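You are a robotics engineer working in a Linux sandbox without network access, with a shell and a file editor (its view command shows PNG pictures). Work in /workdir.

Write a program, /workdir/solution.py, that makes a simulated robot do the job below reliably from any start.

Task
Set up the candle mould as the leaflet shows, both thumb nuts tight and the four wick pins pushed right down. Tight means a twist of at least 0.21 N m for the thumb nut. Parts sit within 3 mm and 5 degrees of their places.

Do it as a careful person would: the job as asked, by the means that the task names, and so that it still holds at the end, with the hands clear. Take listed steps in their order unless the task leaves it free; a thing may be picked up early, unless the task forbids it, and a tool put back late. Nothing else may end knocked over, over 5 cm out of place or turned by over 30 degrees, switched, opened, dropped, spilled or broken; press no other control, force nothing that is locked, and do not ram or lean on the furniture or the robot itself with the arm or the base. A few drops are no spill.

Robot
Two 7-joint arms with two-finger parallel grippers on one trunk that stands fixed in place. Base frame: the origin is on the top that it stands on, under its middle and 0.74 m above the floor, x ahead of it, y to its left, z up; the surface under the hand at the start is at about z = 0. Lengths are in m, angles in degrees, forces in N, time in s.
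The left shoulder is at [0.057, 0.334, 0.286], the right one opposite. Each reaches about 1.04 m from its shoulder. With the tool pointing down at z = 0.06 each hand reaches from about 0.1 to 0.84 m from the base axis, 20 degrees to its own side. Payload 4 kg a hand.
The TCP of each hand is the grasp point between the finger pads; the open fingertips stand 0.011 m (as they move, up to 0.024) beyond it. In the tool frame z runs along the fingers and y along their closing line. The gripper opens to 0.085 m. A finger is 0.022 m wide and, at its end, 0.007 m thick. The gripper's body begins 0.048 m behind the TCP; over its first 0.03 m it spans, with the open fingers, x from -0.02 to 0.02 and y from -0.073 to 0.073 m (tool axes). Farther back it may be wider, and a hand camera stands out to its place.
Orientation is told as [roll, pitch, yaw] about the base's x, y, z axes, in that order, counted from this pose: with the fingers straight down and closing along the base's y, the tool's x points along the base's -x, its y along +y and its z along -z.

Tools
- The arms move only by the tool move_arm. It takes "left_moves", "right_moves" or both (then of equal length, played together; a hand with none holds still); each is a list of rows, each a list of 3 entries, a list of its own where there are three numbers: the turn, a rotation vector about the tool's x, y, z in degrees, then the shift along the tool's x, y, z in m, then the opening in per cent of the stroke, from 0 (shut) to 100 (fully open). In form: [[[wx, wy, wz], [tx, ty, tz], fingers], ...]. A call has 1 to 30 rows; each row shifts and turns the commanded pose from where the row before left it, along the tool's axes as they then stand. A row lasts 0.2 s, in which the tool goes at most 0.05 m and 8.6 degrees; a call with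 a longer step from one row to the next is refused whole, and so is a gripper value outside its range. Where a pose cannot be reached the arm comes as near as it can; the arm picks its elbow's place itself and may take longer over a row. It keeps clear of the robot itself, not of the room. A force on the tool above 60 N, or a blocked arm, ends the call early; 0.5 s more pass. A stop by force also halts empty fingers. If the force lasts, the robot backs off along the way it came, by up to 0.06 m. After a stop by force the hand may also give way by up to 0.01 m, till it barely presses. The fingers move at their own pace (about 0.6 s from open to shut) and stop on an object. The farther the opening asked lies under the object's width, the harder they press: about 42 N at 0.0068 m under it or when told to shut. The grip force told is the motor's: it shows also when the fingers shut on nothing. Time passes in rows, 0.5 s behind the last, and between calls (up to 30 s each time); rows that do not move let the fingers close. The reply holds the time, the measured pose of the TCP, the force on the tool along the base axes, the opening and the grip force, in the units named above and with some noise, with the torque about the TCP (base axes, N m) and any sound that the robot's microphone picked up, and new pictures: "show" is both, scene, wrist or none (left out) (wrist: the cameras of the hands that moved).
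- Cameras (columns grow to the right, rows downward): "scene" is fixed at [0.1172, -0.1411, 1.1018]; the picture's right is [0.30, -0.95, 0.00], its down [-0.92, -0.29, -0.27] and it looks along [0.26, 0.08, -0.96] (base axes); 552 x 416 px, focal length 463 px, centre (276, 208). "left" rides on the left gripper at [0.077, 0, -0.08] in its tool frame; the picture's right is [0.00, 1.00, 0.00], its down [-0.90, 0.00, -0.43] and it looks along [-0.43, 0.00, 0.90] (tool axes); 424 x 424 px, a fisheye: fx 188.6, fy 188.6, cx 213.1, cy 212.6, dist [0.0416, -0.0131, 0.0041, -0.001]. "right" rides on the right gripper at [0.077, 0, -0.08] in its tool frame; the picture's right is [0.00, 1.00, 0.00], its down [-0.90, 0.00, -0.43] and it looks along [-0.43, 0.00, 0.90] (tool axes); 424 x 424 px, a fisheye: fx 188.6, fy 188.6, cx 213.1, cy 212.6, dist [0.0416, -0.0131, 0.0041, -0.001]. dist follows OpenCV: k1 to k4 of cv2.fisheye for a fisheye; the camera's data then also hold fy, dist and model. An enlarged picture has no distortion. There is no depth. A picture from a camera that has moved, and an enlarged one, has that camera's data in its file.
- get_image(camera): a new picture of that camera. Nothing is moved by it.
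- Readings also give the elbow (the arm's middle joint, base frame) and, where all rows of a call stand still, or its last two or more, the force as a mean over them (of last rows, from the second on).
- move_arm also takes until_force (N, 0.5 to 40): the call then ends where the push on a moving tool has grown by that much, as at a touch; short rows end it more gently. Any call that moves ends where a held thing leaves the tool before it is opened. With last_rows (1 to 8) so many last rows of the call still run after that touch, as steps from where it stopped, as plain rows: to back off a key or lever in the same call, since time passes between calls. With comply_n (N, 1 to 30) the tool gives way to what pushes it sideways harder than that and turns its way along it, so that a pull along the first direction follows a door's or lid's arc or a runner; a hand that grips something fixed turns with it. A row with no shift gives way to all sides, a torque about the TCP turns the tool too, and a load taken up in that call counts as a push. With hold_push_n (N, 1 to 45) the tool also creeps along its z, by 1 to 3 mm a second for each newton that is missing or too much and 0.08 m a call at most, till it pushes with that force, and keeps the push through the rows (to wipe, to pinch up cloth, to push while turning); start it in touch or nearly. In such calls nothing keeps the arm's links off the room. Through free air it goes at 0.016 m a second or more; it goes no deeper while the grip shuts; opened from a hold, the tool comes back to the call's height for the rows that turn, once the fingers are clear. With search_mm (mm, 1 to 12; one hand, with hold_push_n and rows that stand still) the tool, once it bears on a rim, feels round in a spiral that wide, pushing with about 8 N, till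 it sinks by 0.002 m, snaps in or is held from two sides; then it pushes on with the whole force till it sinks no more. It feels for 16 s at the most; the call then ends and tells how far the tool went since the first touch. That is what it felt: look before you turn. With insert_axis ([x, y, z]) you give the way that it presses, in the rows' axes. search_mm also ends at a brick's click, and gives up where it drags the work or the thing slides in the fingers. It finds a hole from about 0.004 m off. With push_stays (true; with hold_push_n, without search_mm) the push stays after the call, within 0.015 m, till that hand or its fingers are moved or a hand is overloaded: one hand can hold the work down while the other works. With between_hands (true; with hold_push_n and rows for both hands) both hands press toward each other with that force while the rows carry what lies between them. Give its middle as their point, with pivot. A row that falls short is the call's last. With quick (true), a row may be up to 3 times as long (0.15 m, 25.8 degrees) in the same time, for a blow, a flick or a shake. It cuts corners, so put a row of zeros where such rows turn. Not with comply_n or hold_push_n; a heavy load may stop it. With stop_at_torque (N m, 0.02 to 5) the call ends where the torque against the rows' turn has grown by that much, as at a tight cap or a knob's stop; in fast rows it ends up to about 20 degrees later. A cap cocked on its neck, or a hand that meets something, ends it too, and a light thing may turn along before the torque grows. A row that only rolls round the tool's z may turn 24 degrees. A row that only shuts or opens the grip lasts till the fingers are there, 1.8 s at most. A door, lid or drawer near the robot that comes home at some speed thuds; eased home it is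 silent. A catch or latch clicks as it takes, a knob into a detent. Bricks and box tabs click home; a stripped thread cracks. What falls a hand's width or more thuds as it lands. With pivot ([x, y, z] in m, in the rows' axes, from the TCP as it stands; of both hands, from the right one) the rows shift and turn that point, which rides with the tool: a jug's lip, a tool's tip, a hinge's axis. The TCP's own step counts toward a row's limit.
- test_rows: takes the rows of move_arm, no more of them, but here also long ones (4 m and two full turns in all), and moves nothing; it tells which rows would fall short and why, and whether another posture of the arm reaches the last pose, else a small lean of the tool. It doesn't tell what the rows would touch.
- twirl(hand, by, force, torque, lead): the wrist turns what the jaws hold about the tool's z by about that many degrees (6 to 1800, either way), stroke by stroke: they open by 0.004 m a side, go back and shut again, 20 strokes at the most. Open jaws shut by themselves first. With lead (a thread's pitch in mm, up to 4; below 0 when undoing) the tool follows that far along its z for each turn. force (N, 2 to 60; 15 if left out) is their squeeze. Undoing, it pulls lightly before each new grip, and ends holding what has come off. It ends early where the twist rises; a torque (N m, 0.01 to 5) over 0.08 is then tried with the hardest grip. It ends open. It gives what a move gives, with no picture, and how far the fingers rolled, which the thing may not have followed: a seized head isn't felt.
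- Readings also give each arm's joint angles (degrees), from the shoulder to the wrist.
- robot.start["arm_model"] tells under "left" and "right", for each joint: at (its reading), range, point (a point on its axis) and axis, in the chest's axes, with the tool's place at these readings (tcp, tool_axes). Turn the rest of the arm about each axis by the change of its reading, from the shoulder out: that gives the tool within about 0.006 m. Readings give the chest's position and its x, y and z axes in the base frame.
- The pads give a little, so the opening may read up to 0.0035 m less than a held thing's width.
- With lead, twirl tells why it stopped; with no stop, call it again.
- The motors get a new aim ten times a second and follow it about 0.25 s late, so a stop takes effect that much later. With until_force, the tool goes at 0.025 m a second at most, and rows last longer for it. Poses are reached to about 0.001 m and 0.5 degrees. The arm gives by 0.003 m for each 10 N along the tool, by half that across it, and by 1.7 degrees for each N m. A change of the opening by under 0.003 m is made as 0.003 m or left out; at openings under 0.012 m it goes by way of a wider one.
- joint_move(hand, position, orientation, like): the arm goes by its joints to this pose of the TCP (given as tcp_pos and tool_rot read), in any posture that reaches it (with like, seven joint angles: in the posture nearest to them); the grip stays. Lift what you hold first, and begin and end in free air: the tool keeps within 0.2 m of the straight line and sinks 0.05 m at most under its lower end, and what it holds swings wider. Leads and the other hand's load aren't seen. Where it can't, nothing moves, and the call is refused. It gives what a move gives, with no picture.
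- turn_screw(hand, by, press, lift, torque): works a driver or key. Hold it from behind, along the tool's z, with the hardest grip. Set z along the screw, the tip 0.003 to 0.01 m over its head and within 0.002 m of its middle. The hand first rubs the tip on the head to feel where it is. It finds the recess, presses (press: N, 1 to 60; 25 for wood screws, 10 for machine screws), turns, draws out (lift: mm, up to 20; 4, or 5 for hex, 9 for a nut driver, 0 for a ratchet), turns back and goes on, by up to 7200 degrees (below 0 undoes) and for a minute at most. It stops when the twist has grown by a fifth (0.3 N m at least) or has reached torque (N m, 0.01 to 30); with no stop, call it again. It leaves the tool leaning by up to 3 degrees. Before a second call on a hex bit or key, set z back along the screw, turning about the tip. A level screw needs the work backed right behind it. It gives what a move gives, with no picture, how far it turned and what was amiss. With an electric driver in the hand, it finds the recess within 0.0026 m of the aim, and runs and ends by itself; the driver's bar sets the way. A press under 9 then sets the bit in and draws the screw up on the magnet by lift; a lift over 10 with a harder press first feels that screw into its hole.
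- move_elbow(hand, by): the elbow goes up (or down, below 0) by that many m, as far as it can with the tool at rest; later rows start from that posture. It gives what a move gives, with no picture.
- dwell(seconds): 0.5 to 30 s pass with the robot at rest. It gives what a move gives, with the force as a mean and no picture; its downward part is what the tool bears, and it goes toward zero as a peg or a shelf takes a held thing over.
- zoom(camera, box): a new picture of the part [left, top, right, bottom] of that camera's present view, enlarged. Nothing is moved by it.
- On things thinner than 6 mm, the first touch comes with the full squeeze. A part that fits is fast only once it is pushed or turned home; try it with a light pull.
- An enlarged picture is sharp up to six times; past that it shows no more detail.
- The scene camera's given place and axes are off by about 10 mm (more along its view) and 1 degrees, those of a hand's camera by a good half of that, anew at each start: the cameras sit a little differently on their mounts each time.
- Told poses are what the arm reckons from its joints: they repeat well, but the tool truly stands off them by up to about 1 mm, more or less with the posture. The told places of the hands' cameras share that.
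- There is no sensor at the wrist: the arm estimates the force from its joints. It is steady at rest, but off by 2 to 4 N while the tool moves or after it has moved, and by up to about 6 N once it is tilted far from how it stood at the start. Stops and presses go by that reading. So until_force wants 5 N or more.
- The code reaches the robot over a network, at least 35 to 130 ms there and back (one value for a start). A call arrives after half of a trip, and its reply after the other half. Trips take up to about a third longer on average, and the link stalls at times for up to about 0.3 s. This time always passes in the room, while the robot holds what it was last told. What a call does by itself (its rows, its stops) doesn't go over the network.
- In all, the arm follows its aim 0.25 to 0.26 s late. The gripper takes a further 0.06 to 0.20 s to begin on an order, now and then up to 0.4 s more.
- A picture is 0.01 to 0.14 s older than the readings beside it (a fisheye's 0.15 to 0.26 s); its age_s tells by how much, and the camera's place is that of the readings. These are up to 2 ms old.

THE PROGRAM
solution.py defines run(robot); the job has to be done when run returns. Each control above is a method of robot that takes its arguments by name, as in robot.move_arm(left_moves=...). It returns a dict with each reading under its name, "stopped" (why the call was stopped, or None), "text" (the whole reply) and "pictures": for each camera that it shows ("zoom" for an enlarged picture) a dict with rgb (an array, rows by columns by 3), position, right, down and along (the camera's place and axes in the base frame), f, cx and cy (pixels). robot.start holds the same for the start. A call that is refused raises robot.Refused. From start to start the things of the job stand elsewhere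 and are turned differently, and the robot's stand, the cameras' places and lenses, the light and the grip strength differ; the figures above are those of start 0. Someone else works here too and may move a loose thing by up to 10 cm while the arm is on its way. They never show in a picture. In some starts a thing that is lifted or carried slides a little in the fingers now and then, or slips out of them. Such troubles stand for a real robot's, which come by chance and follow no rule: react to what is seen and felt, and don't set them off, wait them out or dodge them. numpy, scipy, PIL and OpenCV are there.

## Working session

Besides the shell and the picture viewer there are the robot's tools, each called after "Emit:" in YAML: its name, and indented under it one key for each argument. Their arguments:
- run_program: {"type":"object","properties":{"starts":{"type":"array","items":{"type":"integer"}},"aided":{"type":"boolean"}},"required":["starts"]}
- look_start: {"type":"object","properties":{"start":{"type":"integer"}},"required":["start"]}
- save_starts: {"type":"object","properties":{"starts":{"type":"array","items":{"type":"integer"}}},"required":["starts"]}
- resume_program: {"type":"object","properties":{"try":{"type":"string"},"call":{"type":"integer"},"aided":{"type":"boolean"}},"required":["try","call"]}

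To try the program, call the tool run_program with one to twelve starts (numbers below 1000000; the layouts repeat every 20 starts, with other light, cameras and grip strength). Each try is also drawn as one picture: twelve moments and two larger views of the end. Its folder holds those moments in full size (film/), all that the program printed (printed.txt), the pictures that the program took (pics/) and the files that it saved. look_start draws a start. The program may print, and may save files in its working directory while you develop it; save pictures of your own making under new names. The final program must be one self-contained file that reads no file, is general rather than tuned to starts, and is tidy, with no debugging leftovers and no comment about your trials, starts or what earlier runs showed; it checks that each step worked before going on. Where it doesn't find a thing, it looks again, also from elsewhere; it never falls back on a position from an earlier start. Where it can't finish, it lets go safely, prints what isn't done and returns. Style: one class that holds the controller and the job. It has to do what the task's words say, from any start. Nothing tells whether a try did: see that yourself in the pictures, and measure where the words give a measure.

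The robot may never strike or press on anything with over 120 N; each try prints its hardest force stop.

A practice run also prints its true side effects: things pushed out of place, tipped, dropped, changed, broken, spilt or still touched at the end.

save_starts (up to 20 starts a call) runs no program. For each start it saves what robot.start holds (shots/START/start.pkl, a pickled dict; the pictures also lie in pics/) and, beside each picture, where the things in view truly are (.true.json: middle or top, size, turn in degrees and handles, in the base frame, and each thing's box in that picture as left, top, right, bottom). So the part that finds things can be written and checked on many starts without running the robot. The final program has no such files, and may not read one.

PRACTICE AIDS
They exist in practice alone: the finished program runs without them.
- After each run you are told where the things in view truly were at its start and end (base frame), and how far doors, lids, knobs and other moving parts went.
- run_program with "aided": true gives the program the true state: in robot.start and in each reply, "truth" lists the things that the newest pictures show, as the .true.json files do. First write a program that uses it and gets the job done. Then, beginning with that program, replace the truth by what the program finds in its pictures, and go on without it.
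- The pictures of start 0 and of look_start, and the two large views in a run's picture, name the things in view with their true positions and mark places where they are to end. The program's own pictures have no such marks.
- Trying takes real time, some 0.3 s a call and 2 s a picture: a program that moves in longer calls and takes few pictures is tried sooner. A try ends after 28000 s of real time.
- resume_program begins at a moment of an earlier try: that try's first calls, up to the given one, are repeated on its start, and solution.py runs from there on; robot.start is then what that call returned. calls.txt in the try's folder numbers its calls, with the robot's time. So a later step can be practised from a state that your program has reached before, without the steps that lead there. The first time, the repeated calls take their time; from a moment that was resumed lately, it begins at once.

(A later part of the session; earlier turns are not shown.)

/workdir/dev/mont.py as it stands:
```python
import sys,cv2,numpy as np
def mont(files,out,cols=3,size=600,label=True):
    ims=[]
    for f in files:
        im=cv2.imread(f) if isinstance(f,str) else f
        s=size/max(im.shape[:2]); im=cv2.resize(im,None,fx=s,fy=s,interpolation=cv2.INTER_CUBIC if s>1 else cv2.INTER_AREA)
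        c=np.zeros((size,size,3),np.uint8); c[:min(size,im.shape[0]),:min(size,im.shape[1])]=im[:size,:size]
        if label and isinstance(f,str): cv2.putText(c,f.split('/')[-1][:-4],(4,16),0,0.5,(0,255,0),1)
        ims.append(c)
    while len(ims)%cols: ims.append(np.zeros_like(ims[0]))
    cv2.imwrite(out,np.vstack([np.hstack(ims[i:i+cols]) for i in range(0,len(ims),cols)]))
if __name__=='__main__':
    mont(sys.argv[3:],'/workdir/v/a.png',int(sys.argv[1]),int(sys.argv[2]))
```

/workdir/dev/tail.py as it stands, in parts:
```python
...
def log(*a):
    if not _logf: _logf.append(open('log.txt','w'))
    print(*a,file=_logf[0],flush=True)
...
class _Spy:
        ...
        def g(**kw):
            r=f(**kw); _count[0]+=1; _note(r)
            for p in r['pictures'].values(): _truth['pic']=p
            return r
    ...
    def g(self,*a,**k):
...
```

```bash
cd /workdir; pkill -f 'while true; do date'; paste - - - < /tmp/mon.txt | awk '{print $1,$4,$8,$10,$12,$16}' | sed -n '1~4p' | head -30; for r in 132 133 135 139; do echo "#### $r"; grep -E '^!!|choose|=====|identify|take_stock|inspect [0-9]' runs/018_start$r/log.txt | grep -v -E '^!! (install|take|aim|fetch)' | cut -c1-170 | tail -22; done
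```

```text
17:54:44 374 3610 2.3 2.3 95.3
18:02:45 3234 750 74.4 18.6 7.0
18:10:46 3241 743 55.6 6.7 26.7
18:18:47 3321 663 86.7 11.1 0.0
18:26:49 3336 647 61.9 0.0 38.1
18:34:50 2532 1452 97.6 2.4 0.0
18:42:51 2475 1509 us, sy, id,
18:50:52 1798 2186 46.5 4.7 44.2
18:58:53 1269 2715 0.0 0.0 id,
19:06:54 1202 2782 51.2 4.7 41.9
19:14:55 1202 2782 2.4 0.0 95.2
19:22:56 1199 2785 0.0 0.0 81.4
19:30:58 1187 2796 45.2 4.8 26.2
19:38:59 1121 2863 54.8 2.4 42.9
19:47:00 1136 2848 0.0 2.4 95.1
19:55:01 781 3203 51.2 0.0 48.8
#### 132
  take_stock 21s 4 charts True base [366.5 -68.8   0. ][-0.  -0.  94.9] pla[145.2 -40.1]1.97 bar[477.1 -49.7]1.84 pin[ 443.4 -370.1]1.63 pin[ 444.1 -332.1]1.55 pin[ 443.2
  choose 2s left cost 5.4 pick 0.0 put 5.0 w33 tilt 0 plug at [547.  278.4   0. ] lean 0
  inspect 0s plug [ 0.1 -0.4  0.1][-0.  -0.1  0. ]
  install 6s =========== plug -90 done at call 93, t 139, real 352 cpu 40
  choose 2s left cost 0.5 pick 0.0 put 0.0 w33 tilt 0 plug at [384.  256.4   0. ] lean 0
  inspect 0s plug [ 0.3 -0.   0.2][ 0.  -0.1 -0. ]
  install 5s =========== plug -30 done at call 125, t 191, real 437 cpu 45
  choose 1s right cost 1.8 pick 0.0 put 0.0 w33 tilt 0 plug at [205.3 214.2   0. ] lean 0
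  inspect 0s plug [ 0.5  0.9 -0.1][ 0.1 -0.   0. ]
  install 4s =========== plug 30 done at call 159, t 252, real 561 cpu 49
!! choose: Trouble no plug can be reached
  take_stock 15s 4 charts True base [366.1 -68.8   0. ][-0.   0.  94.9] pla[145.3 -40.4]2.19 bar[476.5 -49.9]2.08 pin[ 442.1 -329.8]1.89 pin[ 442.  -291.3]1.82 pin[ 443.1
!! choose: Trouble no plug can be reached
  take_stock 20s 4 charts True base [366.2 -69.    0. ][-0.   0.  94.9] pla[145.3 -40.2]2.18 bar[476.6 -50. ]2.08 pin[ 442.  -291.3]1.86 pin[ 442.1 -330. ]1.80 pin[ 443.6
!! choose: Trouble no plug can be reached
  take_stock 13s 4 charts True base [366.4 -68.7   0. ][-0.   0.  94.9] pla[145.5 -40.6]2.18 bar[476.9 -50. ]2.09 pin[ 442.5 -330.7]1.93 pin[ 443.1 -291.9]1.87 pin[ 443.3
!! choose: Trouble no plug can be reached
  take_stock 20s 4 charts True base [366.2 -69.    0. ][-0.  -0.  94.9] pla[145.3 -40.8]2.19 bar[476.7 -50.1]2.08 pin[ 442.3 -330.7]1.92 pin[ 442.8 -291.8]1.90 pin[ 443.2
!! choose: Trouble no plug can be reached
#### 133
    identify pin #473 at [-218.  452.    0.] cpu 6 None
    identify pin #477 at [-124.  596.    0.] cpu 6 None
  take_stock 91s 7 charts False base [391.8  75.6   0. ][-0. -0. 88.] plu[445.1 298.9]0.00* pin[ 445.3 -318.3]0.00* pin[ 447.  -183.2]0.00* pin[ 447.6 -270. ]0.00* pla[25
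!! go_over: Trouble there is no free way for the left arm
    identify plug #494 at [-64. 406.   0.] cpu 9 None
    identify plug #498 at [-142.  320.    0.] cpu 7 None
!! go_over: Trouble there is no free way for the left arm
!! go_over: Trouble there is no free way for the left arm
!! go_over: Trouble no hand can get over a place
    identify plug #502 at [-188.  508.    0.] cpu 6 None
    identify plug #506 at [-236.  510.    0.] cpu 6 None
  take_stock 60s 8 charts False base [391.8  75.6   0. ][ 0. -0. 88.] plu[445.1 298.9]0.00* pin[ 445.3 -318.3]0.00* pin[ 447.  -183.2]0.00* pin[ 447.6 -270. ]0.00* pla[25
    identify plug #523 at [574. -92.   0.] cpu 6 None
!! go_over: Trouble no hand can get over a place
!! go_over: Trouble there is no free way for the right arm
    identify plug #528 at [ -96. -270.    0.] cpu 7 None
    identify plug #534 at [-120. -300.    0.] cpu 6 None
    identify plug #540 at [-222. -124.    0.] cpu 7 None
  take_stock 57s 9 charts False base [391.8  75.6   0. ][ 0. -0. 88.] plu[445.1 298.9]0.00* pin[ 445.3 -318.3]0.00* pin[ 447.  -183.2]0.00* pin[ 447.6 -270. ]0.00* pla[25
  choose 51s left cost 7.7 pick 0.0 put 0.0 w40 tilt 0 tube at [377.6 389.3   0. ] lean 0 SPOT [347.3 471.9] lean 0
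  choose 39s left cost 7.7 pick 0.0 put 0.0 w40 tilt 0 tube at [377.6 389.3   0. ] lean 0 SPOT [347.3 471.9] lean 0
  choose 53s left cost 7.7 pick 0.0 put 0.0 w40 tilt 0 tube at [377.6 389.3   0. ] lean 0 SPOT [347.3 471.9] lean 0
#### 135
!! go_over: Trouble no hand can get over a place
!! go_over: Trouble no hand can get over a place
    identify plug #311 at [426. -62.   0.] cpu 8 None
    identify plug #318 at [ 280. -322.    0.] cpu 9 None
    identify plug #324 at [ 340. -334.    0.] cpu 9 None
    identify plug #329 at [ 446. -348.    0.] cpu 8 None
    identify spacer #333 at [ 604. -530.    0.] cpu 2 None
    identify spacer #340 at [410. 754.   0.] cpu 2 None
    identify spacer #346 at [-108.  708.    0.] cpu 2 None
!! go_over: Trouble the left arm was stopped on its way: stopped (left hand): the force on the tool passed its limit at 68 N (the readings are from after the stop); the c
!! go_over: Trouble no hand can get over a place
!! go_over: Trouble the left arm was stopped on its way: stopped (left hand): the arm was blocked (hand on something outside); the commanded pose is now the measured one
    identify spacer #356 at [ 380. -324.    0.] cpu 1 None
    identify pin #360 at [ 442.1 -208.7  151.5] cpu 6 None
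    identify pin #368 at [-62. 148.   0.] cpu 6 None
    identify pin #372 at [-62. 202.   0.] cpu 5 None
    identify pin #377 at [-86.  72.   0.] cpu 6 None
  take_stock 105s 7 charts False base [352.8 110.3   0. ][-0.   0.  93.3] pla[255.1 150.7]2.13 bar[474.6 151. ]2.07 pin[442.  -91.4]2.00 pin[ 442.3 -130.2]1.96 pin[ 442. 
  choose 1s left cost 1.3 pick 0.0 put 0.0 w33 tilt 0 plug at [349.8 388.    0. ] lean 0
  choose 2s left cost 1.3 pick 0.0 put 0.0 w33 tilt 0 plug at [349.8 388.    0. ] lean 0
  choose 2s left cost 1.3 pick 0.0 put 0.0 w33 tilt 0 plug at [349.8 388.    0. ] lean 0
  choose 1s left cost 1.3 pick 0.0 put 0.0 w33 tilt 0 plug at [349.8 388.    0. ] lean 0
#### 139
!! go_over: Trouble there is no free way for the left arm
!! go_over: Trouble there is no free way for the left arm
!! go_over: Trouble there is no free way for the left arm
!! go_over: Trouble joint_move was refused: it found no way there; nothing moved
!! go_over: Trouble there is no free way for the left arm
!! go_over: Trouble no hand can get over a place
  take_stock 25s 5 charts False base [346.2 -78.4   0.1][  0.   -0.  140.5] bar[441.5 -53.6]2.03 pin[ 589.  -248.5]1.92 pin[ 616.2 -275.8]1.85 nut[ 541.6 -361.7]2.16 nut[
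!! go_over: Trouble joint_move was refused: it found no way there; nothing moved
!! go_over: Trouble joint_move was refused: it found no way there; nothing moved
!! go_over: Trouble there is no free way for the left arm
  take_stock 15s 4 charts False base [346.6 -78.6   0.1][ -0.   -0.  140.5] bar[442.1 -53.8]2.02 pin[ 589.  -247.9]1.87 nut[ 542.3 -361.3]2.13 nut[ 411.  -322.4]2.02 spa[
!! go_over: Trouble joint_move was refused: it found no way there; nothing moved
!! go_over: Trouble there is no free way for the left arm
  take_stock 16s 5 charts False base [346.6 -78.6   0.1][ -0.   -0.  140.5] bar[442.2 -53.7]2.03 pin[ 616.2 -276. ]1.96 pin[ 588.7 -248.6]1.95 nut[ 541.5 -361.6]2.15 nut[
!! go_over: Trouble joint_move was refused: it found no way there; nothing moved
!! go_over: Trouble joint_move was refused: it found no way there; nothing moved
!! go_over: Trouble joint_move was refused: it found no way there; nothing moved
  take_stock 16s 4 charts False base [346.4 -78.5   0.2][  0.   -0.  140.5] bar[441.9 -53.7]2.04 pin[ 589.  -248.4]1.85 nut[ 541.8 -361.5]2.14 nut[ 410.7 -322.5]2.00 spa[
!! go_over: Trouble there is no free way for the left arm
!! go_over: Trouble there is no free way for the left arm
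!! go_over: Trouble no hand can get over a place
  take_stock 20s 5 charts False base [346.4 -78.5   0.1][  0.   -0.  140.5] bar[441.9 -53.7]2.04 pin[ 616.2 -275.9]1.94 pin[ 589.  -248.4]1.90 nut[ 541.7 -361.4]2.21 nut[
```

```bash
cd /workdir && for r in 133 135; do echo "#### $r"; grep -n -E '^!!|choose|=====|identify|take_stock|inspect [0-9]|heard|calibrate' runs/018_start$r/log.txt | grep -v -E '^[0-9]+:!! (install|take|aim|fetch)' | cut -c1-420 | head -16; done
```

```text
#### 133
8:  calibrate 1s True [ 75.7  -4.8 -80.1][-20.2 -20.6  87.5]
13:  calibrate 1s True [ 82.2  -1.7 -88.9][-20.4 -20.1  87.9]
22:  take_stock 21s 4 charts True base [392.8  76.    0. ][ 0. -0. 88.] pla[256.   50.9]1.83 bar[469.9  52.7]1.85 pin[ 442.2 -231.6]1.84 pin[ 442.2 -192.2]1.72 pin[ 443.  -309.3]1.72 pin[ 443.1 -270.6]1.66 tub[378.1 388.4]1.83 tub[269.  335.4]1.82 tub[452.1 456.2]1.76 tub[533.6 417.6]1.61 plu[171.3 107.5]1.89 plu[187.6 349.7]1.85 plu[307. 463.]1.82 plu[345.8 315. ]1.78 nut[ 364.8 -159.9]1.95 nut[ 501.6 -163.2]1.88 sp
23:  choose 2s left cost 5.5 pick 0.0 put 5.0 w33 tilt 0 plug at [345.8 315.    0. ] lean 0
59:  inspect 0s plug [-0.1  0.5 -0.5][ 0.1 -0.  -0. ]
60:  install 5s =========== plug -90 done at call 97, t 145, real 341 cpu 39
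61:  choose 2s left cost 0.4 pick 0.0 put 0.0 w33 tilt 0 plug at [171.3 107.5   0. ] lean 0
95:  inspect 0s plug [-0.4 -0.4  0.2][ 0.  -0.1  0. ]
96:  install 5s =========== plug -30 done at call 127, t 190, real 423 cpu 44
97:  choose 1s left cost 0.8 pick 0.0 put 0.0 w33 tilt 0 plug at [307. 463.   0.] lean 0
108:      #139 t215 joint l  [408.9 270.7 242.2] [ 0.3 -0.1 62.3] F[-1.8  2.1 -0.7] T[-28 -48  -4] w0.0 g32 stopped (left hand): the held thing left the tool heard: thud
125:    identify plug #188 at [449.7 300.8  13. ] cpu 6 [445.1 298.9  12.8] lean 180 score 21
126:  take_stock 25s 4 charts True base [392.8  75.6   0. ][-0.  -0.  87.9] pla[255.7  50. ]2.11 bar[469.6  53. ]2.03 pin[ 442.2 -192.6]2.12 pin[ 443.2 -232. ]1.89 pin[ 442.6 -270. ]1.64 pin[ 443.6 -309.6]1.47 tub[379.4 389.6]2.15 tub[268.9 334.2]2.10 tub[451.8 456.6]2.03 tub[533.2 416.6]1.87 plu[184.  350.8]1.75 nut[ 364.8 -159.9]2.16 nut[ 501.6 -163.7]2.16 spa[195.8   0.3]2.16 spa[ 342.3 -335.5]1.88 plu[445.1 298.9
127:  choose 12s right cost 11.6 pick 1.0 put 0.0 w40 tilt 15 plug at [184.  350.8   0. ] lean 0 SPOT [149.8  70.7] lean 0
148:  choose 1s right cost 0.3 pick 0.0 put 0.0 w33 tilt 0 plug at [149.6  69.9   0. ] lean 0
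164:      #228 t392 move_ r until=9 [394.  105.5 140. ] [  0.2   0.8 -62.2] F[0.8 0.1 5. ] T[  4 -15  -7] w0.0 g35 stopped in row 10 (right hand): the held thing left the tool heard: thud
#### 135
8:  calibrate 1s True [ 70.7   3.2 -63.2][-19.3 -19.6  88.2]
13:  calibrate 1s True [ 73.1   0.  -77.2][-19.8 -19.4  88.8]
22:  take_stock 20s 4 charts True base [353.1 109.9   0. ][-0.   0.  93.2] pla[255.  149.7]1.83 bar[474.4 149. ]1.83 pin[ 441.9 -170.1]1.75 pin[ 441.7 -131.4]1.72 pin[ 442.1 -208.7]1.69 pin[441.5 -92.4]1.59 tub[345.2 559.1]1.86 tub[327.7 309.3]1.78 tub[492.2 459. ]1.78 tub[291.4 462.6]1.77 plu[146.   79.8]1.90 plu[350.5 388.3]1.89 plu[448.  345.9]1.70 plu[ 87.1 248.9]1.26 nut[276.3 -86.4]1.95 nut[ 302.3 -185. ]1.89 s
23:  choose 2s left cost 5.5 pick 0.0 put 5.0 w33 tilt 0 plug at [448.  345.9   0. ] lean 0
53:  inspect 0s plug [-0.3  0.4 -0.7][ 0.1 -0.  -0. ]
54:  install 4s =========== plug -90 done at call 93, t 143, real 352 cpu 39
55:  choose 2s left cost 0.3 pick 0.0 put 0.0 w33 tilt 0 plug at [146.   79.8   0. ] lean 0
66:      #105 t168 joint l  [354.8  81.1 238.2] [ 0.2  0.1 62.8] F[-1.1 -0.1  2.4] T[-14 -12 -10] w0.0 g18 stopped (left hand): the held thing left the tool heard: thud
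81:!! go_over: Trouble there is no free way for the left arm
86:    identify plug #156 at [-74. 188.   0.] cpu 6 None
90:    identify plug #161 at [-98.  74.   0.] cpu 6 None
93:    identify plug #165 at [-62. 272.   0.] cpu 6 None
99:    identify plug #173 at [ 468. -400.    0.] cpu 6 None
102:    identify spacer #177 at [638. -68.  10.] cpu 1 None
105:!! go_over: Trouble joint_move was refused: it found no way there; nothing moved
111:    identify spacer #186 at [-50. 150.   0.] cpu 1 None
```

```bash
cd /workdir && grep -n -E '^!!|choose|=====|identify|take_stock|inspect [0-9]|heard|calibrate|twirl|TORQUE|look_ahead' runs/018_start134/log.txt | grep -v -E '^[0-9]+:!! (install|take|aim|fetch)' | cut -c1-250 | sed -e 's/pick.*tilt/ tilt/' -e 's/the twist at the wrist rose to the/../' | grep -v TORQUE | tail -n +4
```

```text
23:  choose 3s left cost 12.5  tilt 0 plug at [519.1 339.6   0. ] lean 0
62:  inspect 0s plug [-0.5 -0.3 -0.2][-0.  -0.1  0. ]
63:  install 6s =========== plug -90 done at call 96, t 137, real 352 cpu 39
64:  choose 2s left cost 0.6  tilt 0 plug at [188.5  77.4   0. ] lean 0
97:  inspect 0s plug [-0.2 -0.   0.5][-0.  -0.1 -0. ]
98:  install 5s =========== plug -30 done at call 127, t 185, real 447 cpu 43
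99:  choose 1s left cost 1.1  tilt 0 plug at [114.  14.   0.] lean 0
131:  inspect 0s plug [-0.8  0.2  0.2][ 0.1 -0.  -0. ]
132:  install 4s =========== plug 30 done at call 157, t 234, real 547 cpu 47
133:  choose 1s right cost 7.0  tilt 0 plug at [152.2 247.6   0. ] lean 0
166:  inspect 0s plug [-0.8  0.5 -0.6][ 0.   0.1 -0. ]
167:  install 4s =========== plug 90 done at call 191, t 300, real 663 cpu 50
185:  look_ahead 18s 
186:  choose 2s right cost 0.7  tilt 0 tube at [454.3 171.7   0. ] lean 0
217:  inspect 0s tube [-0.   0.1 -1.4][ 0.2  0.  -0. ]
218:  install 5s =========== tube -90 done at call 241, t 402, real 832 cpu 74
219:  choose 2s right cost 0.8  tilt 0 tube at [314.3 251.6   0. ] lean 0
250:  inspect 0s tube [-0.8  0.  -1.5][ 0.2  0.1 -0. ]
251:  install 5s =========== tube -30 done at call 272, t 449, real 945 cpu 79
252:  choose 2s left cost 1.5  tilt 0 tube at [452.4 253.2   0. ] lean 0
284:  inspect 0s tube [ 0.6 -0.6 -0.7][ 0.  -0.1  0. ]
285:  install 5s =========== tube 30 done at call 305, t 508, real 1066 cpu 84
286:  choose 1s right cost 4.9  tilt 15 tube at [235.7 354.    0. ] lean 0
319:  inspect 0s tube [-1.6 -0.6 -1. ][0.  0.4 0. ]
320:  install 4s =========== tube 90 done at call 339, t 565, real 1176 cpu 88
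321:  choose 0s right cost 1.3  tilt 0 plate at [256.5 -51.2   8.5] lean 1
353:  inspect 0s plate [-0.8 -0.6 -1.1][0.  0.2 0.1]
354:  install 4s =========== plate 0 done at call 375, t 608, real 1331 cpu 92
355:  choose 1s right cost 0.4  tilt 0 spacer at [ 555.3 -310.4    0. ] lean 0
385:  inspect 0s spacer [-0.3  0.3 -0.2][0.2 0.1 0. ]
386:  install 3s =========== spacer -137.5 done at call 402, t 646, real 1452 cpu 95
387:  choose 2s right cost 3.5  tilt -15 spacer at [ 269.6 -389.9    0. ] lean 0
415:  inspect 0s spacer [-0.6  0.7 -0.9][0.3 0.1 0. ]
416:  install 4s =========== spacer 137.5 done at call 429, t 685, real 1571 cpu 99
417:  choose 1s right cost 5.1  tilt 0 bar at [474.6 -51.4  11.6] lean 0
449:  inspect 0s bar [0.2 0.5 0. ][-0.   0.  -0.1]
450:  install 4s =========== bar 0 done at call 465, t 729, real 1721 cpu 103
451:  choose 2s right cost 0.8  tilt 0 nut at [ 334.4 -266.1    0. ] lean 0
483:      #496 t807 twirl r by=360 force=20 torqu=0.4 lead=1.25 [ 376.5 -188.1  188. ] [  -1.5    2.3 -154.3] F[ 1.9 -0.4 -1.1] T[ 6 21 13] w44.3 g0  fingers rolled: 360.0 strokes: 4
484:  twirl 0s 360 False
488:  inspect 0s nut [-0.3  0.5  5.1][ 0.2  0.2 -0. ]
491:  inspect 0s nut [-0.3  0.3  5.2][ 0.2  0.1 -0. ]
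493:      #503 t881 twirl r by=1800 force=20 torqu=0.4 lead=1.25 [ 377.3 -187.5  184.5] [  0.1  -0.1 -23.9] F[ 1.4 -0.6 -0.6] T[ 5 27 12] w44.3 g0  fingers rolled: 950.0 strokes: 6
494:  twirl 0s 1800 False
496:  inspect 0s nut [-0.6 -0.5  2.1][-0.1  0.   0. ]
498:      #506 t942 twirl r by=1800 force=20 torqu=0.4 lead=1.25 [ 377.3 -187.2  181.5] [  0.2  -0.6 -34. ] F[ 1.   0.1 -1.1] T[-2  7 12] w44.3 g0  fingers rolled: 730.0 strokes: 5
499:  twirl 0s 1800 False
501:  inspect 0s nut [-0.2 -0.4 -0.4][-0.1  0.1  0. ]
503:      #509 t985 twirl r by=1800 force=20 torqu=0.4 lead=1.25 [ 377.2 -187.3  181.3] [ 0.  -0.2 26.3] F[ 1.4 -0.3 -0.9] T[-3 15  9] w44.3 g0 .. torque asked for fingers rolled: 342.0 strokes: 4
504:  twirl 0s 1800 False
506:  inspect 0s nut [-0.1 -0.3 -1.4][-0.2 -0.1  0. ]
508:      #512 t1000 twirl r by=1800 force=20 torqu=0.4 lead=1.25 [ 377.6 -187.2  180.3] [ 0.  -0.2 -3.9] F[-0.2 -0.8 -1.9] T[ 6  1 19] w44.3 g0 .. torque asked for fingers rolled: 22.0 strokes: 2
509:  twirl 0s 1800 False
511:  inspect 0s nut [-0.1 -0.4 -1.5][-0.2 -0.  -0. ]
513:      #515 t1014 twirl r by=1800 force=20 torqu=0.4 lead=1.25 [ 376.9 -187.1  180.4] [  0.   -0.3 -33.7] F[ 1.6 -0.4 -0.5] T[10 22  4] w44.3 g0 .. torque asked for fingers rolled: 23.0 strokes: 2
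514:  twirl 0s 1800 False
516:  inspect 0s nut [-0.4 -0.3 -1.6][-0.1  0.1 -0. ]
518:      #518 t1037 twirl r by=1800 force=20 torqu=0.4 lead=1.25 [ 377.4 -187.6  180.6] [ -0.1  -0.4 136.5] F[ 1.  -1.2  0. ] T[12  6 20] w43.9 g0 .. torque asked for fingers rolled: 8.0 strokes: 2
519:  twirl 0s 1800 True
521:  inspect 0s nut [-0.2  0.2 -1.2][ 0.2 -0.1  0. ]
524:  install 7s =========== nut -137.5 done at call 521, t 1039, real 3451 cpu 110
525:  choose 1s left cost 1.9  tilt 0 nut at [ 260.8 -246.1    0. ] lean 0
551:      #548 t1109 twirl l by=360 force=20 torqu=0.4 lead=1.25 [396.7  88.9 188.8] [ -0.7  -2.1 -33.8] F[-0.6 -0.2  0.7] T[ -1 -11  -3] w44.3 g0  fingers rolled: 360.0 strokes: 3
552:  twirl 0s 360 False
556:  inspect 0s nut [-1.1 -1.3  4.9][-0.2  0.1  0. ]
559:  inspect 0s nut [-1.4 -1.3  5.6][-0.2  0.1  0. ]
561:      #555 t1174 twirl l by=1800 force=20 torqu=0.4 lead=1.25 [396.9  87.8 185.3] [  0.2  -0.6 -74.6] F[ 1.3  0.2 -1.1] T[-3 22 -1] w44.3 g0  fingers rolled: 760.0 strokes: 5
562:  twirl 0s 1800 False
564:  inspect 0s nut [-1.5 -0.9  3. ][-0.1  0.1  0. ]
566:      #558 t1258 twirl l by=1800 force=20 torqu=0.4 lead=1.25 [397.2  88.4 183.3] [  0.3   0.  -11.1] F[ 1.6 -0.1  0.3] T[-3 27 -3] w44.3 g0 it turns too hard, or the strokes slip, at about 0.38 N m fingers rolled: 804.0 strokes: 7
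567:  twirl 0s 1800 False
569:  inspect 0s nut [-1.  -1.4 -0.1][-0.2 -0.1 -0. ]
571:      #561 t1273 twirl l by=1800 force=20 torqu=0.4 lead=1.25 [397.2  88.2 181.5] [  0.1  -0.1 -36.3] F[ 1.6 -0.4 -0.7] T[ 2 22  3] w44.3 g0 .. torque asked for fingers rolled: 12.0 strokes: 2
572:  twirl 0s 1800 True
574:  inspect 0s nut [-1.1 -1.2 -0.4][-0.1  0.1 -0. ]
575:      #563 t1309 twirl l by=120 force=20 torqu=0.55 lead=1.25 [396.2  88.2 181.2] [ 0.3 -0.4  2.5] F[ 1.  -0.6  0.3] T[23 20 -5] w43.6 g0  fingers rolled: 120.0 strokes: 5
577:      #564 t1333 twirl l by=120 force=20 torqu=0.7 lead=1.25 [397.3  87.4 181.2] [  0.4  -0.1 -58.1] F[0.5 0.2 1.1] T[ 5 10 -1] w44.6 g0  fingers rolled: 120.0 strokes: 3
579:      #565 t1356 twirl l by=120 force=20 torqu=0.9 lead=1.25 [396.7  88.6 181.4] [  0.3  -0.3 -58.2] F[1.  0.2 0.9] T[ 0 24  3] w44.6 g0  fingers rolled: 120.0 strokes: 2
581:      #566 t1377 twirl l by=120 force=20 torqu=1.2 lead=1.25 [397.   88.1 181. ] [  0.2  -0.3 -58.1] F[1.3 0.4 0.6] T[ 7 24  1] w44.6 g0  fingers rolled: 120.0 strokes: 2
583:      #567 t1399 twirl l by=120 force=20 torqu=1.6 lead=1.25 [396.8  88.4 181.9] [  0.1  -0.5 -57.9] F[1.4 0.2 0.4] T[-9 17 -5] w44.6 g0  fingers rolled: 120.0 strokes: 2
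585:      #568 t1421 twirl l by=120 force=20 torqu=2.2 lead=1.25 [396.5  88.7 182.6] [  0.   -0.4 -58. ] F[ 1.1 -0.3 -0.4] T[18 10 -7] w44.6 g0  fingers rolled: 120.0 strokes: 2
589:  install 7s =========== nut 137.5 done at call 570, t 1423, real 5783 cpu 117
590:  choose 4s right cost 1.4  tilt 0 pin at [ 442.9 -409.6    6. ] lean 0
638:  inspect 0s pin [ 1.6  0.8 -0.1][0.  0.2 0. ]
645:  install 8s =========== pin -90 done at call 617, t 1496, real 6086 cpu 125
646:  choose 2s right cost 0.3  tilt 0 pin at [ 442.7 -292.7    6. ] lean 0
684:  inspect 0s pin [ 1.   0.8 -0.9][-0.   0.1  0. ]
691:  install 6s =========== pin -30 done at call 652, t 1547, real 6310 cpu 131
692:  choose 2s right cost 0.5  tilt 0 pin at [ 442.5 -331.3    6. ] lean 0
726:  inspect 0s pin [ 1.7 -0.2 -0.2][0.1 0.1 0. ]
733:  install 4s =========== pin 30 done at call 689, t 1599, real 6559 cpu 135
734:  choose 1s right cost 0.6  tilt 0 pin at [ 443.9 -371.6    6. ] lean 0
770:  inspect 0s pin [ 0.9 -0.5  0.3][0.1 0.1 0. ]
777:  install 4s =========== pin 90 done at call 726, t 1655, real 6806 cpu 140
```

```bash
cd /workdir && grep -n -i "left the tool" runs/018*/log.txt | grep -v '!!' | cut -c1-200; echo; sed -n 97,108p runs/018_start133/log.txt | cut -c1-200;  sed -n 148,165p runs/018_start133/log.txt | cut -c1-200; sed -n 55,66p runs/018_start135/log.txt | cut -c1-200; python dev/stats.py 'runs/018*' 'runs/017*' | grep -E 'look_in|^\('
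```

```text
runs/018_start133/log.txt:108:      #139 t215 joint l  [408.9 270.7 242.2] [ 0.3 -0.1 62.3] F[-1.8  2.1 -0.7] T[-28 -48  -4] w0.0 g32 stopped (left hand): the held thing left the tool heard: thud
runs/018_start133/log.txt:164:      #228 t392 move_ r until=9 [394.  105.5 140. ] [  0.2   0.8 -62.2] F[0.8 0.1 5. ] T[  4 -15  -7] w0.0 g35 stopped in row 10 (right hand): the held thing left the too
runs/018_start135/log.txt:66:      #105 t168 joint l  [354.8  81.1 238.2] [ 0.2  0.1 62.8] F[-1.1 -0.1  2.4] T[-14 -12 -10] w0.0 g18 stopped (left hand): the held thing left the tool heard: thud
runs/018_start136/log.txt:669:      #967 t2648 joint l  [477.  828.6 259.9] [ -2.2  26.1 145.6] F[-1.7  0.8  1.4] T[-20 -25 -18] w84.8 g0 stopped (left hand): the held thing left the tool stops so far

  choose 1s left cost 0.8 pick 0.0 put 0.0 w33 tilt 0 plug at [307. 463.   0.] lean 0
      #128 t193 move_ l  [391.3  45.2 224.5] [-0.4  0.2 57.9] F[-0.1  1.8  0.2] T[-20   3  13] w45.6 g0 
      #129 t197 joint l  [306.9 463.3 225.1] [-0.2  0.1 69.9] F[ 0.7  1.  -0.6] T[ 3 -4  6] w45.6 g0 
    fit locate plug #131 [-2.  -0.2 -0.1][ 0. -0.  0.] m0.90 n300
      #132 t199 move_ l  [305.4 463.1 224.7] [ 0.1 -0.3 69.9] F[-1.1  1.3 -0.1] T[  4 -34   5] w45.6 g0 
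      #133 t206 move_ l until=9 [304.2 462.2  63.6] [ 0.   0.  70.2] F[0.1 2.2 0.3] T[-28  -4  18] w45.6 g0 
    fit locate plug #134 [-0.1  0.2 -0.3][ 0.1 -0.   0. ] m0.69 n240
      #135 t209 move_ l until=9 [305.3 462.6  38. ] [ 0.   0.  70.2] F[-2.   0.1  2.2] T[  8 -33  12] w45.6 g0 
      #136 t210 move_ l  [305.3 462.6  38. ] [ 0.   0.  70.2] F[-1.9  0.   2.3] T[  9 -28  12] w32.9 g44 
      #137 t210 move_ l  [305.5 463.4  58.1] [ 0.   0.  70.2] F[-2.2  1.6 -0.5] T[-24 -52 -12] w32.9 g44 
      #138 t213 move_ l  [305.7 462.6 239. ] [ 0.   0.  70.2] F[-2.1  0.9  0.2] T[ -9 -34  -3] w32.9 g44 
      #139 t215 joint l  [408.9 270.7 242.2] [ 0.3 -0.1 62.3] F[-1.8  2.1 -0.7] T[-28 -48  -4] w0.0 g32 stopped (left hand): the held thing left the tool heard: thud
  choose 1s right cost 0.3 pick 0.0 put 0.0 w33 tilt 0 plug at [149.6  69.9   0. ] lean 0
      #212 t366 move_ r  [149.9  69.9 224. ] [ 0.  16.5 -9.8] F[-1.  -0.6  1.5] T[ -5 -35 -22] w45.1 g0 
      #213 t368 joint r  [149.6  69.7 225.3] [ 0.   0.3 -9.7] F[ 1.1 -1.4  0.1] T[  1  -3 -18] w45.1 g0 
    fit locate plug #215 [0.  0.  0.1][ 0. -0. -0.] m0.79 n260
      #216 t370 move_ r  [149.5  69.7 225.1] [ 0.2 -0.1 -9.7] F[-0.8 -2.   0.2] T[ 23 -33 -23] w45.1 g0 
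      #217 t377 move_ r until=9 [150.2  70.   63.7] [-0.3 -0.4 -9.7] F[-0.8 -1.7  2.7] T[ 29 -28  12] w45.1 g0 
    fit locate plug #218 [0.  0.3 0.3][-0.  -0.1 -0. ] m0.73 n250
      #219 t379 move_ r until=9 [150.   69.8  38.6] [ 0.2 -0.2 -9.7] F[-1.5 -0.9  3.3] T[ 10 -30   4] w45.1 g0 
      #220 t381 move_ r  [150.   69.9  38.8] [ 0.2 -0.2 -9.7] F[-1.4 -1.   3.8] T[ 13 -27   2] w32.4 g44 
      #221 t382 move_ r  [150.2  69.7  58.7] [ 0.2 -0.2 -9.7] F[-1.2 -0.6 -0.1] T[  2 -28 -31] w32.4 g44 
      #222 t384 move_ r  [149.9  69.6 239.1] [ 0.2 -0.1 -9.7] F[-0.3 -1.6  0.4] T[ 18 -20 -16] w31.9 g44 
      #223 t386 joint r  [394.8 105.9 238. ] [ -0.3  -0.1 -62.2] F[-5.   0.4  1.8] T[ -19 -100   -8] w31.9 g44 
    fit look_in_hand plug #225 [-0.2  0.   0.8][ 0.  -1.2 -0. ] m0.72 n222
    fit look_in_hand plug #225 [-0.2  0.   0.8][ 0.  -1.2  0. ] m0.71 n218
    fit look_in_hand plug #225 [-0.2  0.   0.8][ 0.  -1.2  0. ] m0.71 n218
    fit locate_base base #226 [0.3 0.7 0.3][-0.  0. -0.] m0.78 n728
      #228 t392 move_ r until=9 [394.  105.5 140. ] [  0.2   0.8 -62.2] F[0.8 0.1 5. ] T[  4 -15  -7] w0.0 g35 stopped in row 10 (right hand): the held thing left the tool heard: thud
!! aim: Trouble the plug has slipped out
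  choose 2s left cost 0.3 pick 0.0 put 0.0 w33 tilt 0 plug at [146.   79.8   0. ] lean 0
      #94 t146 move_ l  [356.3  20.6 224.1] [ 0.  -0.1 42.7] F[ 1.2 -0.6 -2.2] T[ 0 22 -4] w45.2 g0 
      #95 t148 joint l  [145.   80.  224.6] [-0.2 -0.3  9.7] F[-0.5  0.7  0.1] T[-7  1 -7] w45.2 g0 
    fit locate plug #97 [-0.7  0.1 -0.3][-0. -0.  0.] m0.78 n266
      #98 t150 move_ l  [145.7  79.8 224.6] [ 0.3  0.  10.3] F[-0.3  1.1  0. ] T[-22   2 -11] w45.2 g0 
      #99 t158 move_ l until=9 [144.9  80.4  63.3] [-0.3  0.   9.7] F[ 0.4 -0.4 -0.5] T[ 3  5 -4] w45.2 g0 
    fit locate plug #100 [ 0.   0.1 -1.1][ 0.  -0.1 -0. ] m0.73 n251
      #101 t160 move_ l until=9 [145.4  80.   36.8] [-0.2  0.  10.2] F[0.2 0.4 0.4] T[-35  11  10] w45.2 g0 
      #102 t162 move_ l  [146.2  79.1  37.5] [ 0.   0.1 10.2] F[-1.2  0.   0.5] T[-20 -11   0] w32.0 g23 
      #103 t163 move_ l  [145.7  79.5  57.1] [ 0.1  0.1 10.2] F[ 0.5 -0.6 -2.6] T[ -5  24 -17] w32.0 g22 
      #104 t165 move_ l  [145.9  79.1 239.4] [ 0.1  0.2 10.2] F[ 0.1  0.4 -1.5] T[ -8  12 -11] w32.0 g22 
      #105 t168 joint l  [354.8  81.1 238.2] [ 0.2  0.1 62.8] F[-1.1 -0.1  2.4] T[-14 -12 -10] w0.0 g18 stopped (left hand): the held thing left the tool heard: thud
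('inspect', 'bar') 6 m [0.84 0.84 0.9 ] n [75. 92.] mean [ 0.2  0.4  0.   0.   0.  -0. ] sd [0.1 0.3 0.  0.  0.  0. ]
('inspect', 'nut') 23 m [0.31 0.77 0.87] n [ 44. 125.] mean [-0.2 -0.5 -0.8 -0.2 -0.   0. ] sd [0.8 0.6 5.1 0.2 0.1 0. ]
('inspect', 'pin') 17 m [0.75 0.77 0.83] n [43. 58.] mean [-0.1 -0.1 -0.5  0.1  0.   0. ] sd [0.9 0.4 3.2 0.1 0.1 0. ]
('inspect', 'plate') 6 m [0.75 0.78 0.88] n [113. 222.] mean [ 0.   0.  -0.5  0.   0.   0.1] sd [0.5 0.3 0.3 0.  0.1 0.1]
('inspect', 'plug') 53 m [0.72 0.79 0.84] n [219. 258.] mean [-0.5 -0.  -0.1  0.   0.   0. ] sd [0.6 0.5 0.5 0.  0.1 0. ]
('inspect', 'spacer') 12 m [0.89 0.91 0.94] n [106.  117.5] mean [-0.2  0.   0.   0.1  0.   0. ] sd [0.4 0.3 0.4 0.1 0.1 0. ]
('inspect', 'tube') 39 m [0.87 0.97 0.99] n [203. 216.] mean [-0.5 -0.1 -0.8  0.   0.1  0. ] sd [0.7 0.5 0.5 0.1 0.1 0. ]
('locate', 'bar') 18 m [0.86 0.87 0.92] n [302.  486.5] mean [ 0.3 -0.1 -0.3 -0.3 -0.1  0. ] sd [1.3 0.9 0.3 0.9 0.2 0.1]
('locate', 'nut') 30 m [0.79 0.83 0.88] n [102.  125.5] mean [ 0.2 -0.1 -0.3  0.   0.   0. ] sd [0.9 1.  0.2 0.  0.  0. ]
('locate', 'pin') 43 m [0.09 0.83 0.88] n [ 11. 118.] mean [0.5 0.3 0.1 0.5 1.2 0. ] sd [2.6 2.2 0.1 0.4 0.3 0. ]
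('locate', 'plate') 16 m [0.87 0.89 0.93] n [ 865.  1226.5] mean [0.  0.1 0.1 0.1 0.2 0. ] sd [1.3 1.1 1.1 0.5 0.3 0.1]
('locate', 'plug') 153 m [0.04 0.69 0.78] n [ 15. 263.] mean [-0.3  0.1 -0.2  0.  -0.  -0. ] sd [1.3 1.4 0.2 0.1 0.  0.1]
('locate', 'spacer') 28 m [0.77 0.83 0.91] n [ 95. 130.] mean [-0.1  0.  -0.1  0.   0.   0. ] sd [0.8 0.7 0.1 0.  0.  0. ]
('locate', 'tube') 80 m [0.69 0.89 0.94] n [173.  239.5] mean [ 0.1  0.2 -0.4 -0.   0.   0. ] sd [0.9 0.7 0.2 0.1 0.  0. ]
('locate_base', 'base') 248 m [0.04 0.55 0.69] n [ 20.  531.5] mean [ 0.1 -0.  -0.1  0.   0.   0. ] sd [1.1 0.9 0.2 0.  0.  0.3]
('look_in_hand', 'bar') 35 m [0.7  0.73 0.83] n [120. 147.] mean [-0.   0.   0.   0.  -0.1  0. ] sd [1.2 0.1 0.7 0.  0.7 0.1]
('look_in_hand', 'nut') 81 m [0.86 0.88 0.94] n [111. 129.] mean [-0.1  0.   0.2 -0.  -0.6  0. ] sd [0.5 0.4 0.5 0.1 0.8 0. ]
('look_in_hand', 'pin') 108 m [0.09 0.14 0.6 ] n [13. 91.] mean [-0.2 -0.  -0.3  0.1  0.1 -0. ] sd [1.  0.3 1.4 0.3 0.5 0. ]
('look_in_hand', 'plate') 43 m [0.68 0.73 0.8 ] n [224. 273.] mean [ 0.   0.   0.1 -0.  -0.2 -0. ] sd [0.3 0.1 0.6 0.1 1.5 0.1]
('look_in_hand', 'plug') 224 m [0.26 0.65 0.76] n [ 77. 225.] mean [-0.   0.  -0.1  0.  -0.2  0. ] sd [0.6 0.3 0.8 0.2 0.9 0. ]
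('look_in_hand', 'spacer') 54 m [0.17 0.19 0.84] n [ 23.  122.5] mean [-0.4 -0.1 -0.1  0.   0.4  0. ] sd [0.9 0.4 1.1 0.1 1.1 0. ]
('look_in_hand', 'tube') 160 m [0.45 0.63 0.8 ] n [ 91.  159.5] mean [-0.3 -0.   0.1 -0.   0.5  0. ] sd [1.5 0.2 1.  0.2 1.  0. ]
('_start120', 'tube', '226', [-3.2, -0.2, 2.0, -0.2, 2.0, 0.0])
('_start120', 'tube', '259', [-2.8, -0.1, 1.9, 0.2, 1.9, -0.0])
('_start120', 'tube', '265', [2.9, -0.3, -1.9, -0.2, -1.5, 0.0])
('_start120', 'tube', '283', [-3.3, -0.8, 2.7, 0.2, 2.0, -0.0])
('_start120', 'tube', '290', [3.1, -0.2, -2.1, -0.2, -1.9, 0.0])
('_start121', 'tube', '294', [-2.9, 0.3, 1.1, -0.1, 1.9, -0.0])
('_start121', 'tube', '301', [2.8, 0.1, -1.4, 0.2, -1.8, -0.0])
('_start121', 'tube', '332', [2.6, -0.2, -1.2, 0.1, -1.8, 0.0])
('_start121', 'spacer', '432', [-3.0, -0.1, 4.3, 0.1, 4.2, -0.0])
('_start121', 'bar', '472', [3.1, 0.2, -1.4, -0.0, 0.3, 0.2])
('_start121', 'bar', '484', [2.7, 0.0, -0.8, 0.0, 0.1, 0.1])
('_start123', 'tube', '236', [3.9, -0.3, -3.0, -0.5, 2.4, -0.0])
('_start123', 'tube', '245', [-5.4, -0.9, 2.3, 0.5, 2.3, -0.1])
('_start123', 'tube', '310', [-3.0, -0.2, 1.6, -0.5, 2.1, 0.0])
('_start123', 'tube', '340', [-3.0, -0.2, 0.9, -0.1, 2.1, 0.0])
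('_start123', 'nut', '630', [0.2, -0.1, -0.6, -0.2, -5.9, 0.0])
('_start123', 'pin', '841', [-4.5, -0.1, -6.3, 0.0, 3.6, -0.0])
('_start124', 'tube', '231', [-2.8, -0.3, 1.7, 0.0, 1.8, 0.0])
('_start124', 'tube', '258', [-2.9, -0.1, 1.9, -0.2, 2.2, 0.0])
('_start124', 'tube', '269', [3.0, -0.3, -2.0, 0.5, -1.8, 0.0])
('_start124', 'tube', '271', [-2.8, 0.0, 1.8, -0.2, 2.4, 0.0])
('_start124', 'tube', '322', [-2.7, -0.1, 1.4, 0.1, 1.5, -0.0])
('_start124', 'plate', '372', [0.5, 0.1, 0.0, -0.0, -8.8, 0.2])
('_start124', 'plate', '428', [-0.4, -0.0, 2.5, 0.1, 4.2, -0.2])
('_start125', 'tube', '293', [-2.6, -0.3, 2.7, -0.3, 1.9, 0.0])
```

```bash
cd /workdir && python - <<'E'
import re,glob,collections,numpy as np
for f in sorted(glob.glob('runs/01[678]*/log.txt')):
    G=collections.defaultdict(list)
    for l in open(f):
        m=re.match(r'\s+#\d+ t\d+ \w+ ([lr]) .* w([\d.]+) g(\d+)',l)
        if m and int(m[3])>5 and float(m[2])>5: G[m[1],round(float(m[2])/3.5)].append((float(m[2]),int(m[3])))
    print(f[5:17],' '.join(f"{k[0]}{np.median([a for a,b in v]):.0f}:{np.median([b for a,b in v]):.0f}" for k,v in sorted(G.items()) if len(v)>3))
E
for r in 136 138 149 146; do echo "#### $r"; grep -n -E '^!!|choose|=====|identify|DROPPED|TRUTH' runs/018_start$r/log.txt | grep -v -E '^[0-9]+:!! (install|take|aim|fetch)' | sed -e 's/pick.*tilt/ tilt/' -e 's/Trouble//' -e "s/'silicone plug', //g" | cut -c1-200 | head -24; done
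```

```text
016_start106 l19:30 l30:30 l40:30
016_start110 l33:24 l39:24
016_start111 l32:32 l39:34 r32:34 r40:34 r54:31 r55:34
016_start118 l20:44 l33:44 l40:44 l55:44 r20:44 r29:44 r40:44
017_start120 l20:39 l29:39 l30:39 l40:38 l54:39 r14:39 r33:39 r40:38
017_start121 l19:33 l20:33 l33:33 l40:33 l54:33 r14:33 r29:33 r32:33
017_start122 
017_start123 l20:25 l29:25 l33:25 l39:25 l54:25 r12:21 r14:25 r19:24 r20:25 r32:25 r39:24
017_start124 l32:36 l40:36 l54:33 l55:36 r20:36 r33:36 r40:36
017_start125 l20:40 l30:40 l30:40 l39:40 l54:40 r12:36 r14:40 r33:39
017_start126 l32:45 r33:45 r39:44
017_start127 
017_start128 l32:42 l40:42 r33:42
017_start129 
017_start130 
017_start131 l19:44 l20:44 l29:44 l33:44 l39:44 l54:43 r14:44 r20:44 r33:44 r40:44
018_start132 l33:42 r32:41
018_start133 l32:44 r32:44 r39:44
018_start134 l29:40 l32:40 l40:40 r14:40 r18:40 r20:40 r29:40 r33:40 r40:40 r54:40
018_start135 l32:23
018_start136 l33:39 l40:39 r32:39 r39:38
018_start138 l32:43
018_start139 l20:29 l33:29 l39:29
018_start146 l32:44 l40:44 r33:44 r40:44
018_start149 l32:41
#### 136
30:  choose 2s left cost 5.4  tilt 0 plug at [161.6  34.4   0. ] lean 0
43:DROPPED plug [248.4 -11.1 242.1]
44:TRUTH [([0.271, 0.364, 0.013], [0.0, 0.026]), ([0.634, 0.285, 0.013], [0.0, 0.026]), ([0.046, 0.13, 0.013], [0.0, 0.026]), ([0.177, 0.193, 0.013], [0.0, 0.026])]
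60:    identify plug #146 at [ 42.4 132.2  13. ] cpu 6 [ 45.7 129.8  12.8] lean 180 score 36
63:    identify tube #150 at [ 67.5 222.   45. ] cpu 2 [ 68.3 221.8  44.6] lean 0 score 99
65:  choose 2s right cost 6.8  tilt 0 plug at [177.4 192.7   0. ] lean 0
99:  install 5s =========== plug -90 done at call 184, t 324, real 711 cpu 134
100:  choose 9s left cost 11.2  tilt -15 plug at [633.7 284.5   0. ] lean 0 SPOT [540.8 393.8] lean 0
122:  choose 1s left cost 0.4  tilt 0 plug at [540.9 394.    0. ] lean 0
135:DROPPED plug [455.9 134.6 240.1]
136:TRUTH [([0.271, 0.364, 0.013], [0.0, 0.026]), ([0.52, -0.006, 0.013], [0.0, 0.026]), ([0.046, 0.13, 0.013], [0.0, 0.026]), ([0.354, -0.02, 0.025], [0.012, 0.038])]
153:    identify plug #271 at [520.  -6.  13.] cpu 5 [519.3  -6.5  12.8] lean 180 score 25
155:  choose 46s left cost 9.2  tilt -15 plug at [269.6 357.9   0. ] lean 0 SPOT [420.9 393.2] lean 0
175:  choose 2s left cost 0.4  tilt 0 plug at [421.7 392.9   0. ] lean 0
206:  install 52s =========== plug -30 done at call 320, t 622, real 1324 cpu 244
207:  choose 73s right cost 31.2  tilt 45 plug at [ 45.7 129.8  25.8] lean 180 SPOT [142.5  32. ] lean 90
228:  choose 83s left cost 19.2  tilt 45 plug at [143.1  31.5  20. ] lean 90 SPOT [ 143.4 -168. ] lean 0
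252:    identify plug #400 at [143.1  18.5  20. ] cpu 7 None
255:    identify plug #404 at [524. -30.   0.] cpu 9 None
261:    identify plug #412 at [ 478. -236.    0.] cpu 6 None
267:    identify plug #420 at [-62. 192.   0.] cpu 6 None
273:!! go_over:  no hand can get over a place
274:!! go_over:  no hand can get over a place
275:!! go_over:  there is no free way for the left arm
#### 138
22:  choose 2s left cost 5.6  tilt 0 plug at [341.4 387.4   0. ] lean 0
54:  install 5s =========== plug -90 done at call 93, t 126, real 311 cpu 35
55:  choose 2s left cost 0.3  tilt 0 plug at [157.4   8.3   0. ] lean 0
68:DROPPED plug [254.9  -2.1 239.6]
69:TRUTH [([0.151, 0.284, 0.013], [0.0, 0.026]), ([0.356, -0.033, 0.025], [0.012, 0.038]), ([0.234, 0.001, 0.038], [0.025, 0.051]), ([0.533, 0.364, 0.013], [0.0, 0.026])]
84:!! go_over:  there is no free way for the left arm
88:    identify plug #160 at [ 464. -446.    0.] cpu 6 None
91:    identify plug #164 at [ 548. -498.    0.] cpu 7 None
95:    identify plug #169 at [-110. -498.    0.] cpu 6 None
99:    identify plug #174 at [ 598. -558.    0.] cpu 7 None
105:!! go_over:  there is no free way for the left arm
108:    identify plug #190 at [-268.  412.    0.] cpu 6 None
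112:    identify plug #195 at [-66. 602.   0.] cpu 6 None
113:!! go_over:  no hand can get over a place
117:    identify plug #200 at [-104.  618.    0.] cpu 5 None
120:    identify plug #204 at [-124.  606.    0.] cpu 5 None
129:    identify plug #220 at [-62. 186.   0.] cpu 8 None
132:    identify plug #224 at [-100.  156.    0.] cpu 8 None
137:    identify plug #230 at [-66. 576.   0.] cpu 5 None
140:    identify plug #234 at [-126.  654.    0.] cpu 5 None
151:    identify plug #252 at [-120.  702.    0.] cpu 8 None
152:!! go_over:  no hand can get over a place
153:!! go_over:  no hand can get over a place
154:!! go_over:  no hand can get over a place
#### 149
31:  choose 2s left cost 5.4  tilt 0 plug at [413.3 543.7   0. ] lean 0
43:DROPPED plug [428.3 485.5 237.8]
44:TRUTH [([0.17, 0.42, 0.013], [0.0, 0.026]), ([0.329, 0.578, 0.013], [0.0, 0.026]), ([0.44, 0.631, 0.013], [0.0, 0.026]), ([0.589, 0.615, 0.013], [0.0, 0.026])]
62:    identify plug #147 at [588.5 616.6  13. ] cpu 6 [589.5 615.1  13. ] lean 0 score 123
66:    identify pin #152 at [440.   -9.5 151.5] cpu 6 None
69:    identify pin #156 at [258. 362.   0.] cpu 6 None
72:    identify pin #160 at [258. 318.   0.] cpu 7 None
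76:    identify pin #165 at [-62. 510.   0.] cpu 7 [-63.  508.1   7.2] lean 88 score 16
78:  choose 1s left cost 5.8  tilt 0 plug at [329.5 578.3   0. ] lean 0
110:  install 4s =========== plug -90 done at call 196, t 397, real 809 cpu 163
111:  choose 2s left cost 0.5  tilt 0 plug at [440.2 632.4   0. ] lean 0
123:DROPPED plug [452.7 572.3 238.6]
124:TRUTH []
142:    identify plug #260 at [486. 664.  13.] cpu 5 [485.8 665.2  12.8] lean 180 score 68
144:  choose 14s right cost 13.2  tilt 15 plug at [170.4 417.8   0. ] lean 0 SPOT [351.1  86.6] lean 0
164:  choose 62s right cost 19.1  tilt 30 plug at [171.7 419.1   0. ] lean 0 SPOT [351.1  86.6] lean 0
190:  choose 81s right cost 20.8  tilt -30 plug at [170.6 417.6   0. ] lean 0 SPOT [351.1  86.6] lean 0
213:  choose 49s right cost 24.2  tilt 30 plug at [170.3 419.5   0. ] lean 0 SPOT [351.1  86.6] lean 0
233:  choose 60s right cost 23.3  tilt 15 plug at [170.1 417.7   0. ] lean 0 SPOT [351.1  86.6] lean 0
#### 146
26:  choose 2s left cost 5.6  tilt 0 plug at [560.6 425.3   0. ] lean 0
52:    identify plug #130 at [552.3 517.9  13. ] cpu 6 [553.4 519.3  12.9] lean 0 score 147
55:    identify tube #134 at [371.3 466.2  45. ] cpu 2 [372.9 467.3  45.1] lean 0 score 81
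57:  choose 1s left cost 5.6  tilt 0 plug at [553.4 519.3  -0.1] lean 0
89:  install 4s =========== plug -90 done at call 165, t 293, real 625 cpu 109
90:  choose 2s right cost 4.7  tilt 0 plug at [113.7 229.4   0. ] lean 0
113:  choose 18s right cost 14.2  tilt -15 plug at [113.4 229.6   0. ] lean 0 SPOT [140.8  42.9] lean 0
135:  choose 2s right cost 0.3  tilt 0 plug at [140.2  43.2   0. ] lean 0
174:  install 24s =========== plug -30 done at call 269, t 493, real 1032 cpu 167
175:  choose 15s right cost 8.8  tilt 15 plug at [272.9 338.8   0. ] lean 0 SPOT [140.6 122.9] lean 0
195:  choose 2s right cost 0.3  tilt 0 plug at [141.  122.8   0. ] lean 0
234:  install 22s =========== plug 30 done at call 318, t 592, real 1279 cpu 189
235:  choose 8s left cost 9.7  tilt -15 tube at [223.9 406.2   0. ] lean 0 SPOT [140.6 122.9] lean 0
249:DROPPED tube [255.5 352.6 287.1]
250:TRUTH [('mould tube', [-0.047, 0.113, 0.02], [-0.009, 0.048]), ('mould tube', [0.385, 0.365, 0.045], [0.0, 0.09]), ('mould tube', [0.373, 0.467, 0.045], [0.0, 0.09]), ('mould tube', [0.483, 0.336,
270:    identify tube #388 at [-54.1 113.6   0. ] cpu 3 [-45.5 113.9  19.6] lean 90 score 109
272:  choose 15s left cost 17.9  tilt -30 plug at [147.6 385.4   0. ] lean 0 SPOT [140.5 162.9] lean 0
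294:  choose 1s right cost 6.9  tilt 0 plug at [140.7 163.4   0. ] lean 0
330:  install 20s =========== plug 90 done at call 446, t 864, real 1932 cpu 259
332:  choose 1s left cost 1.5  tilt 0 tube at [481.5 335.5   0. ] lean 0
367:  install 5s =========== tube -90 done at call 481, t 926, real 2081 cpu 265
368:  choose 2s left cost 0.5  tilt 0 tube at [383.7 364.2   0. ] lean 0
399:  install 4s =========== tube -30 done at call 511, t 969, real 2177 cpu 270
400:  choose 2s left cost 0.6  tilt 0 tube at [372.9 467.3   0.1] lean 0
```

```bash
cd /workdir && python dev/mont.py 4 400 runs/018_start133/i0188.jpg runs/018_start136/i0146.jpg runs/018_start136/i0271.jpg runs/018_start149/i0260.jpg runs/018_start149/i0147.jpg runs/018_start136/i0400.jpg runs/018_start136/i0404.jpg runs/018_start146/i0388.jpg
```

```text
(no output)
```

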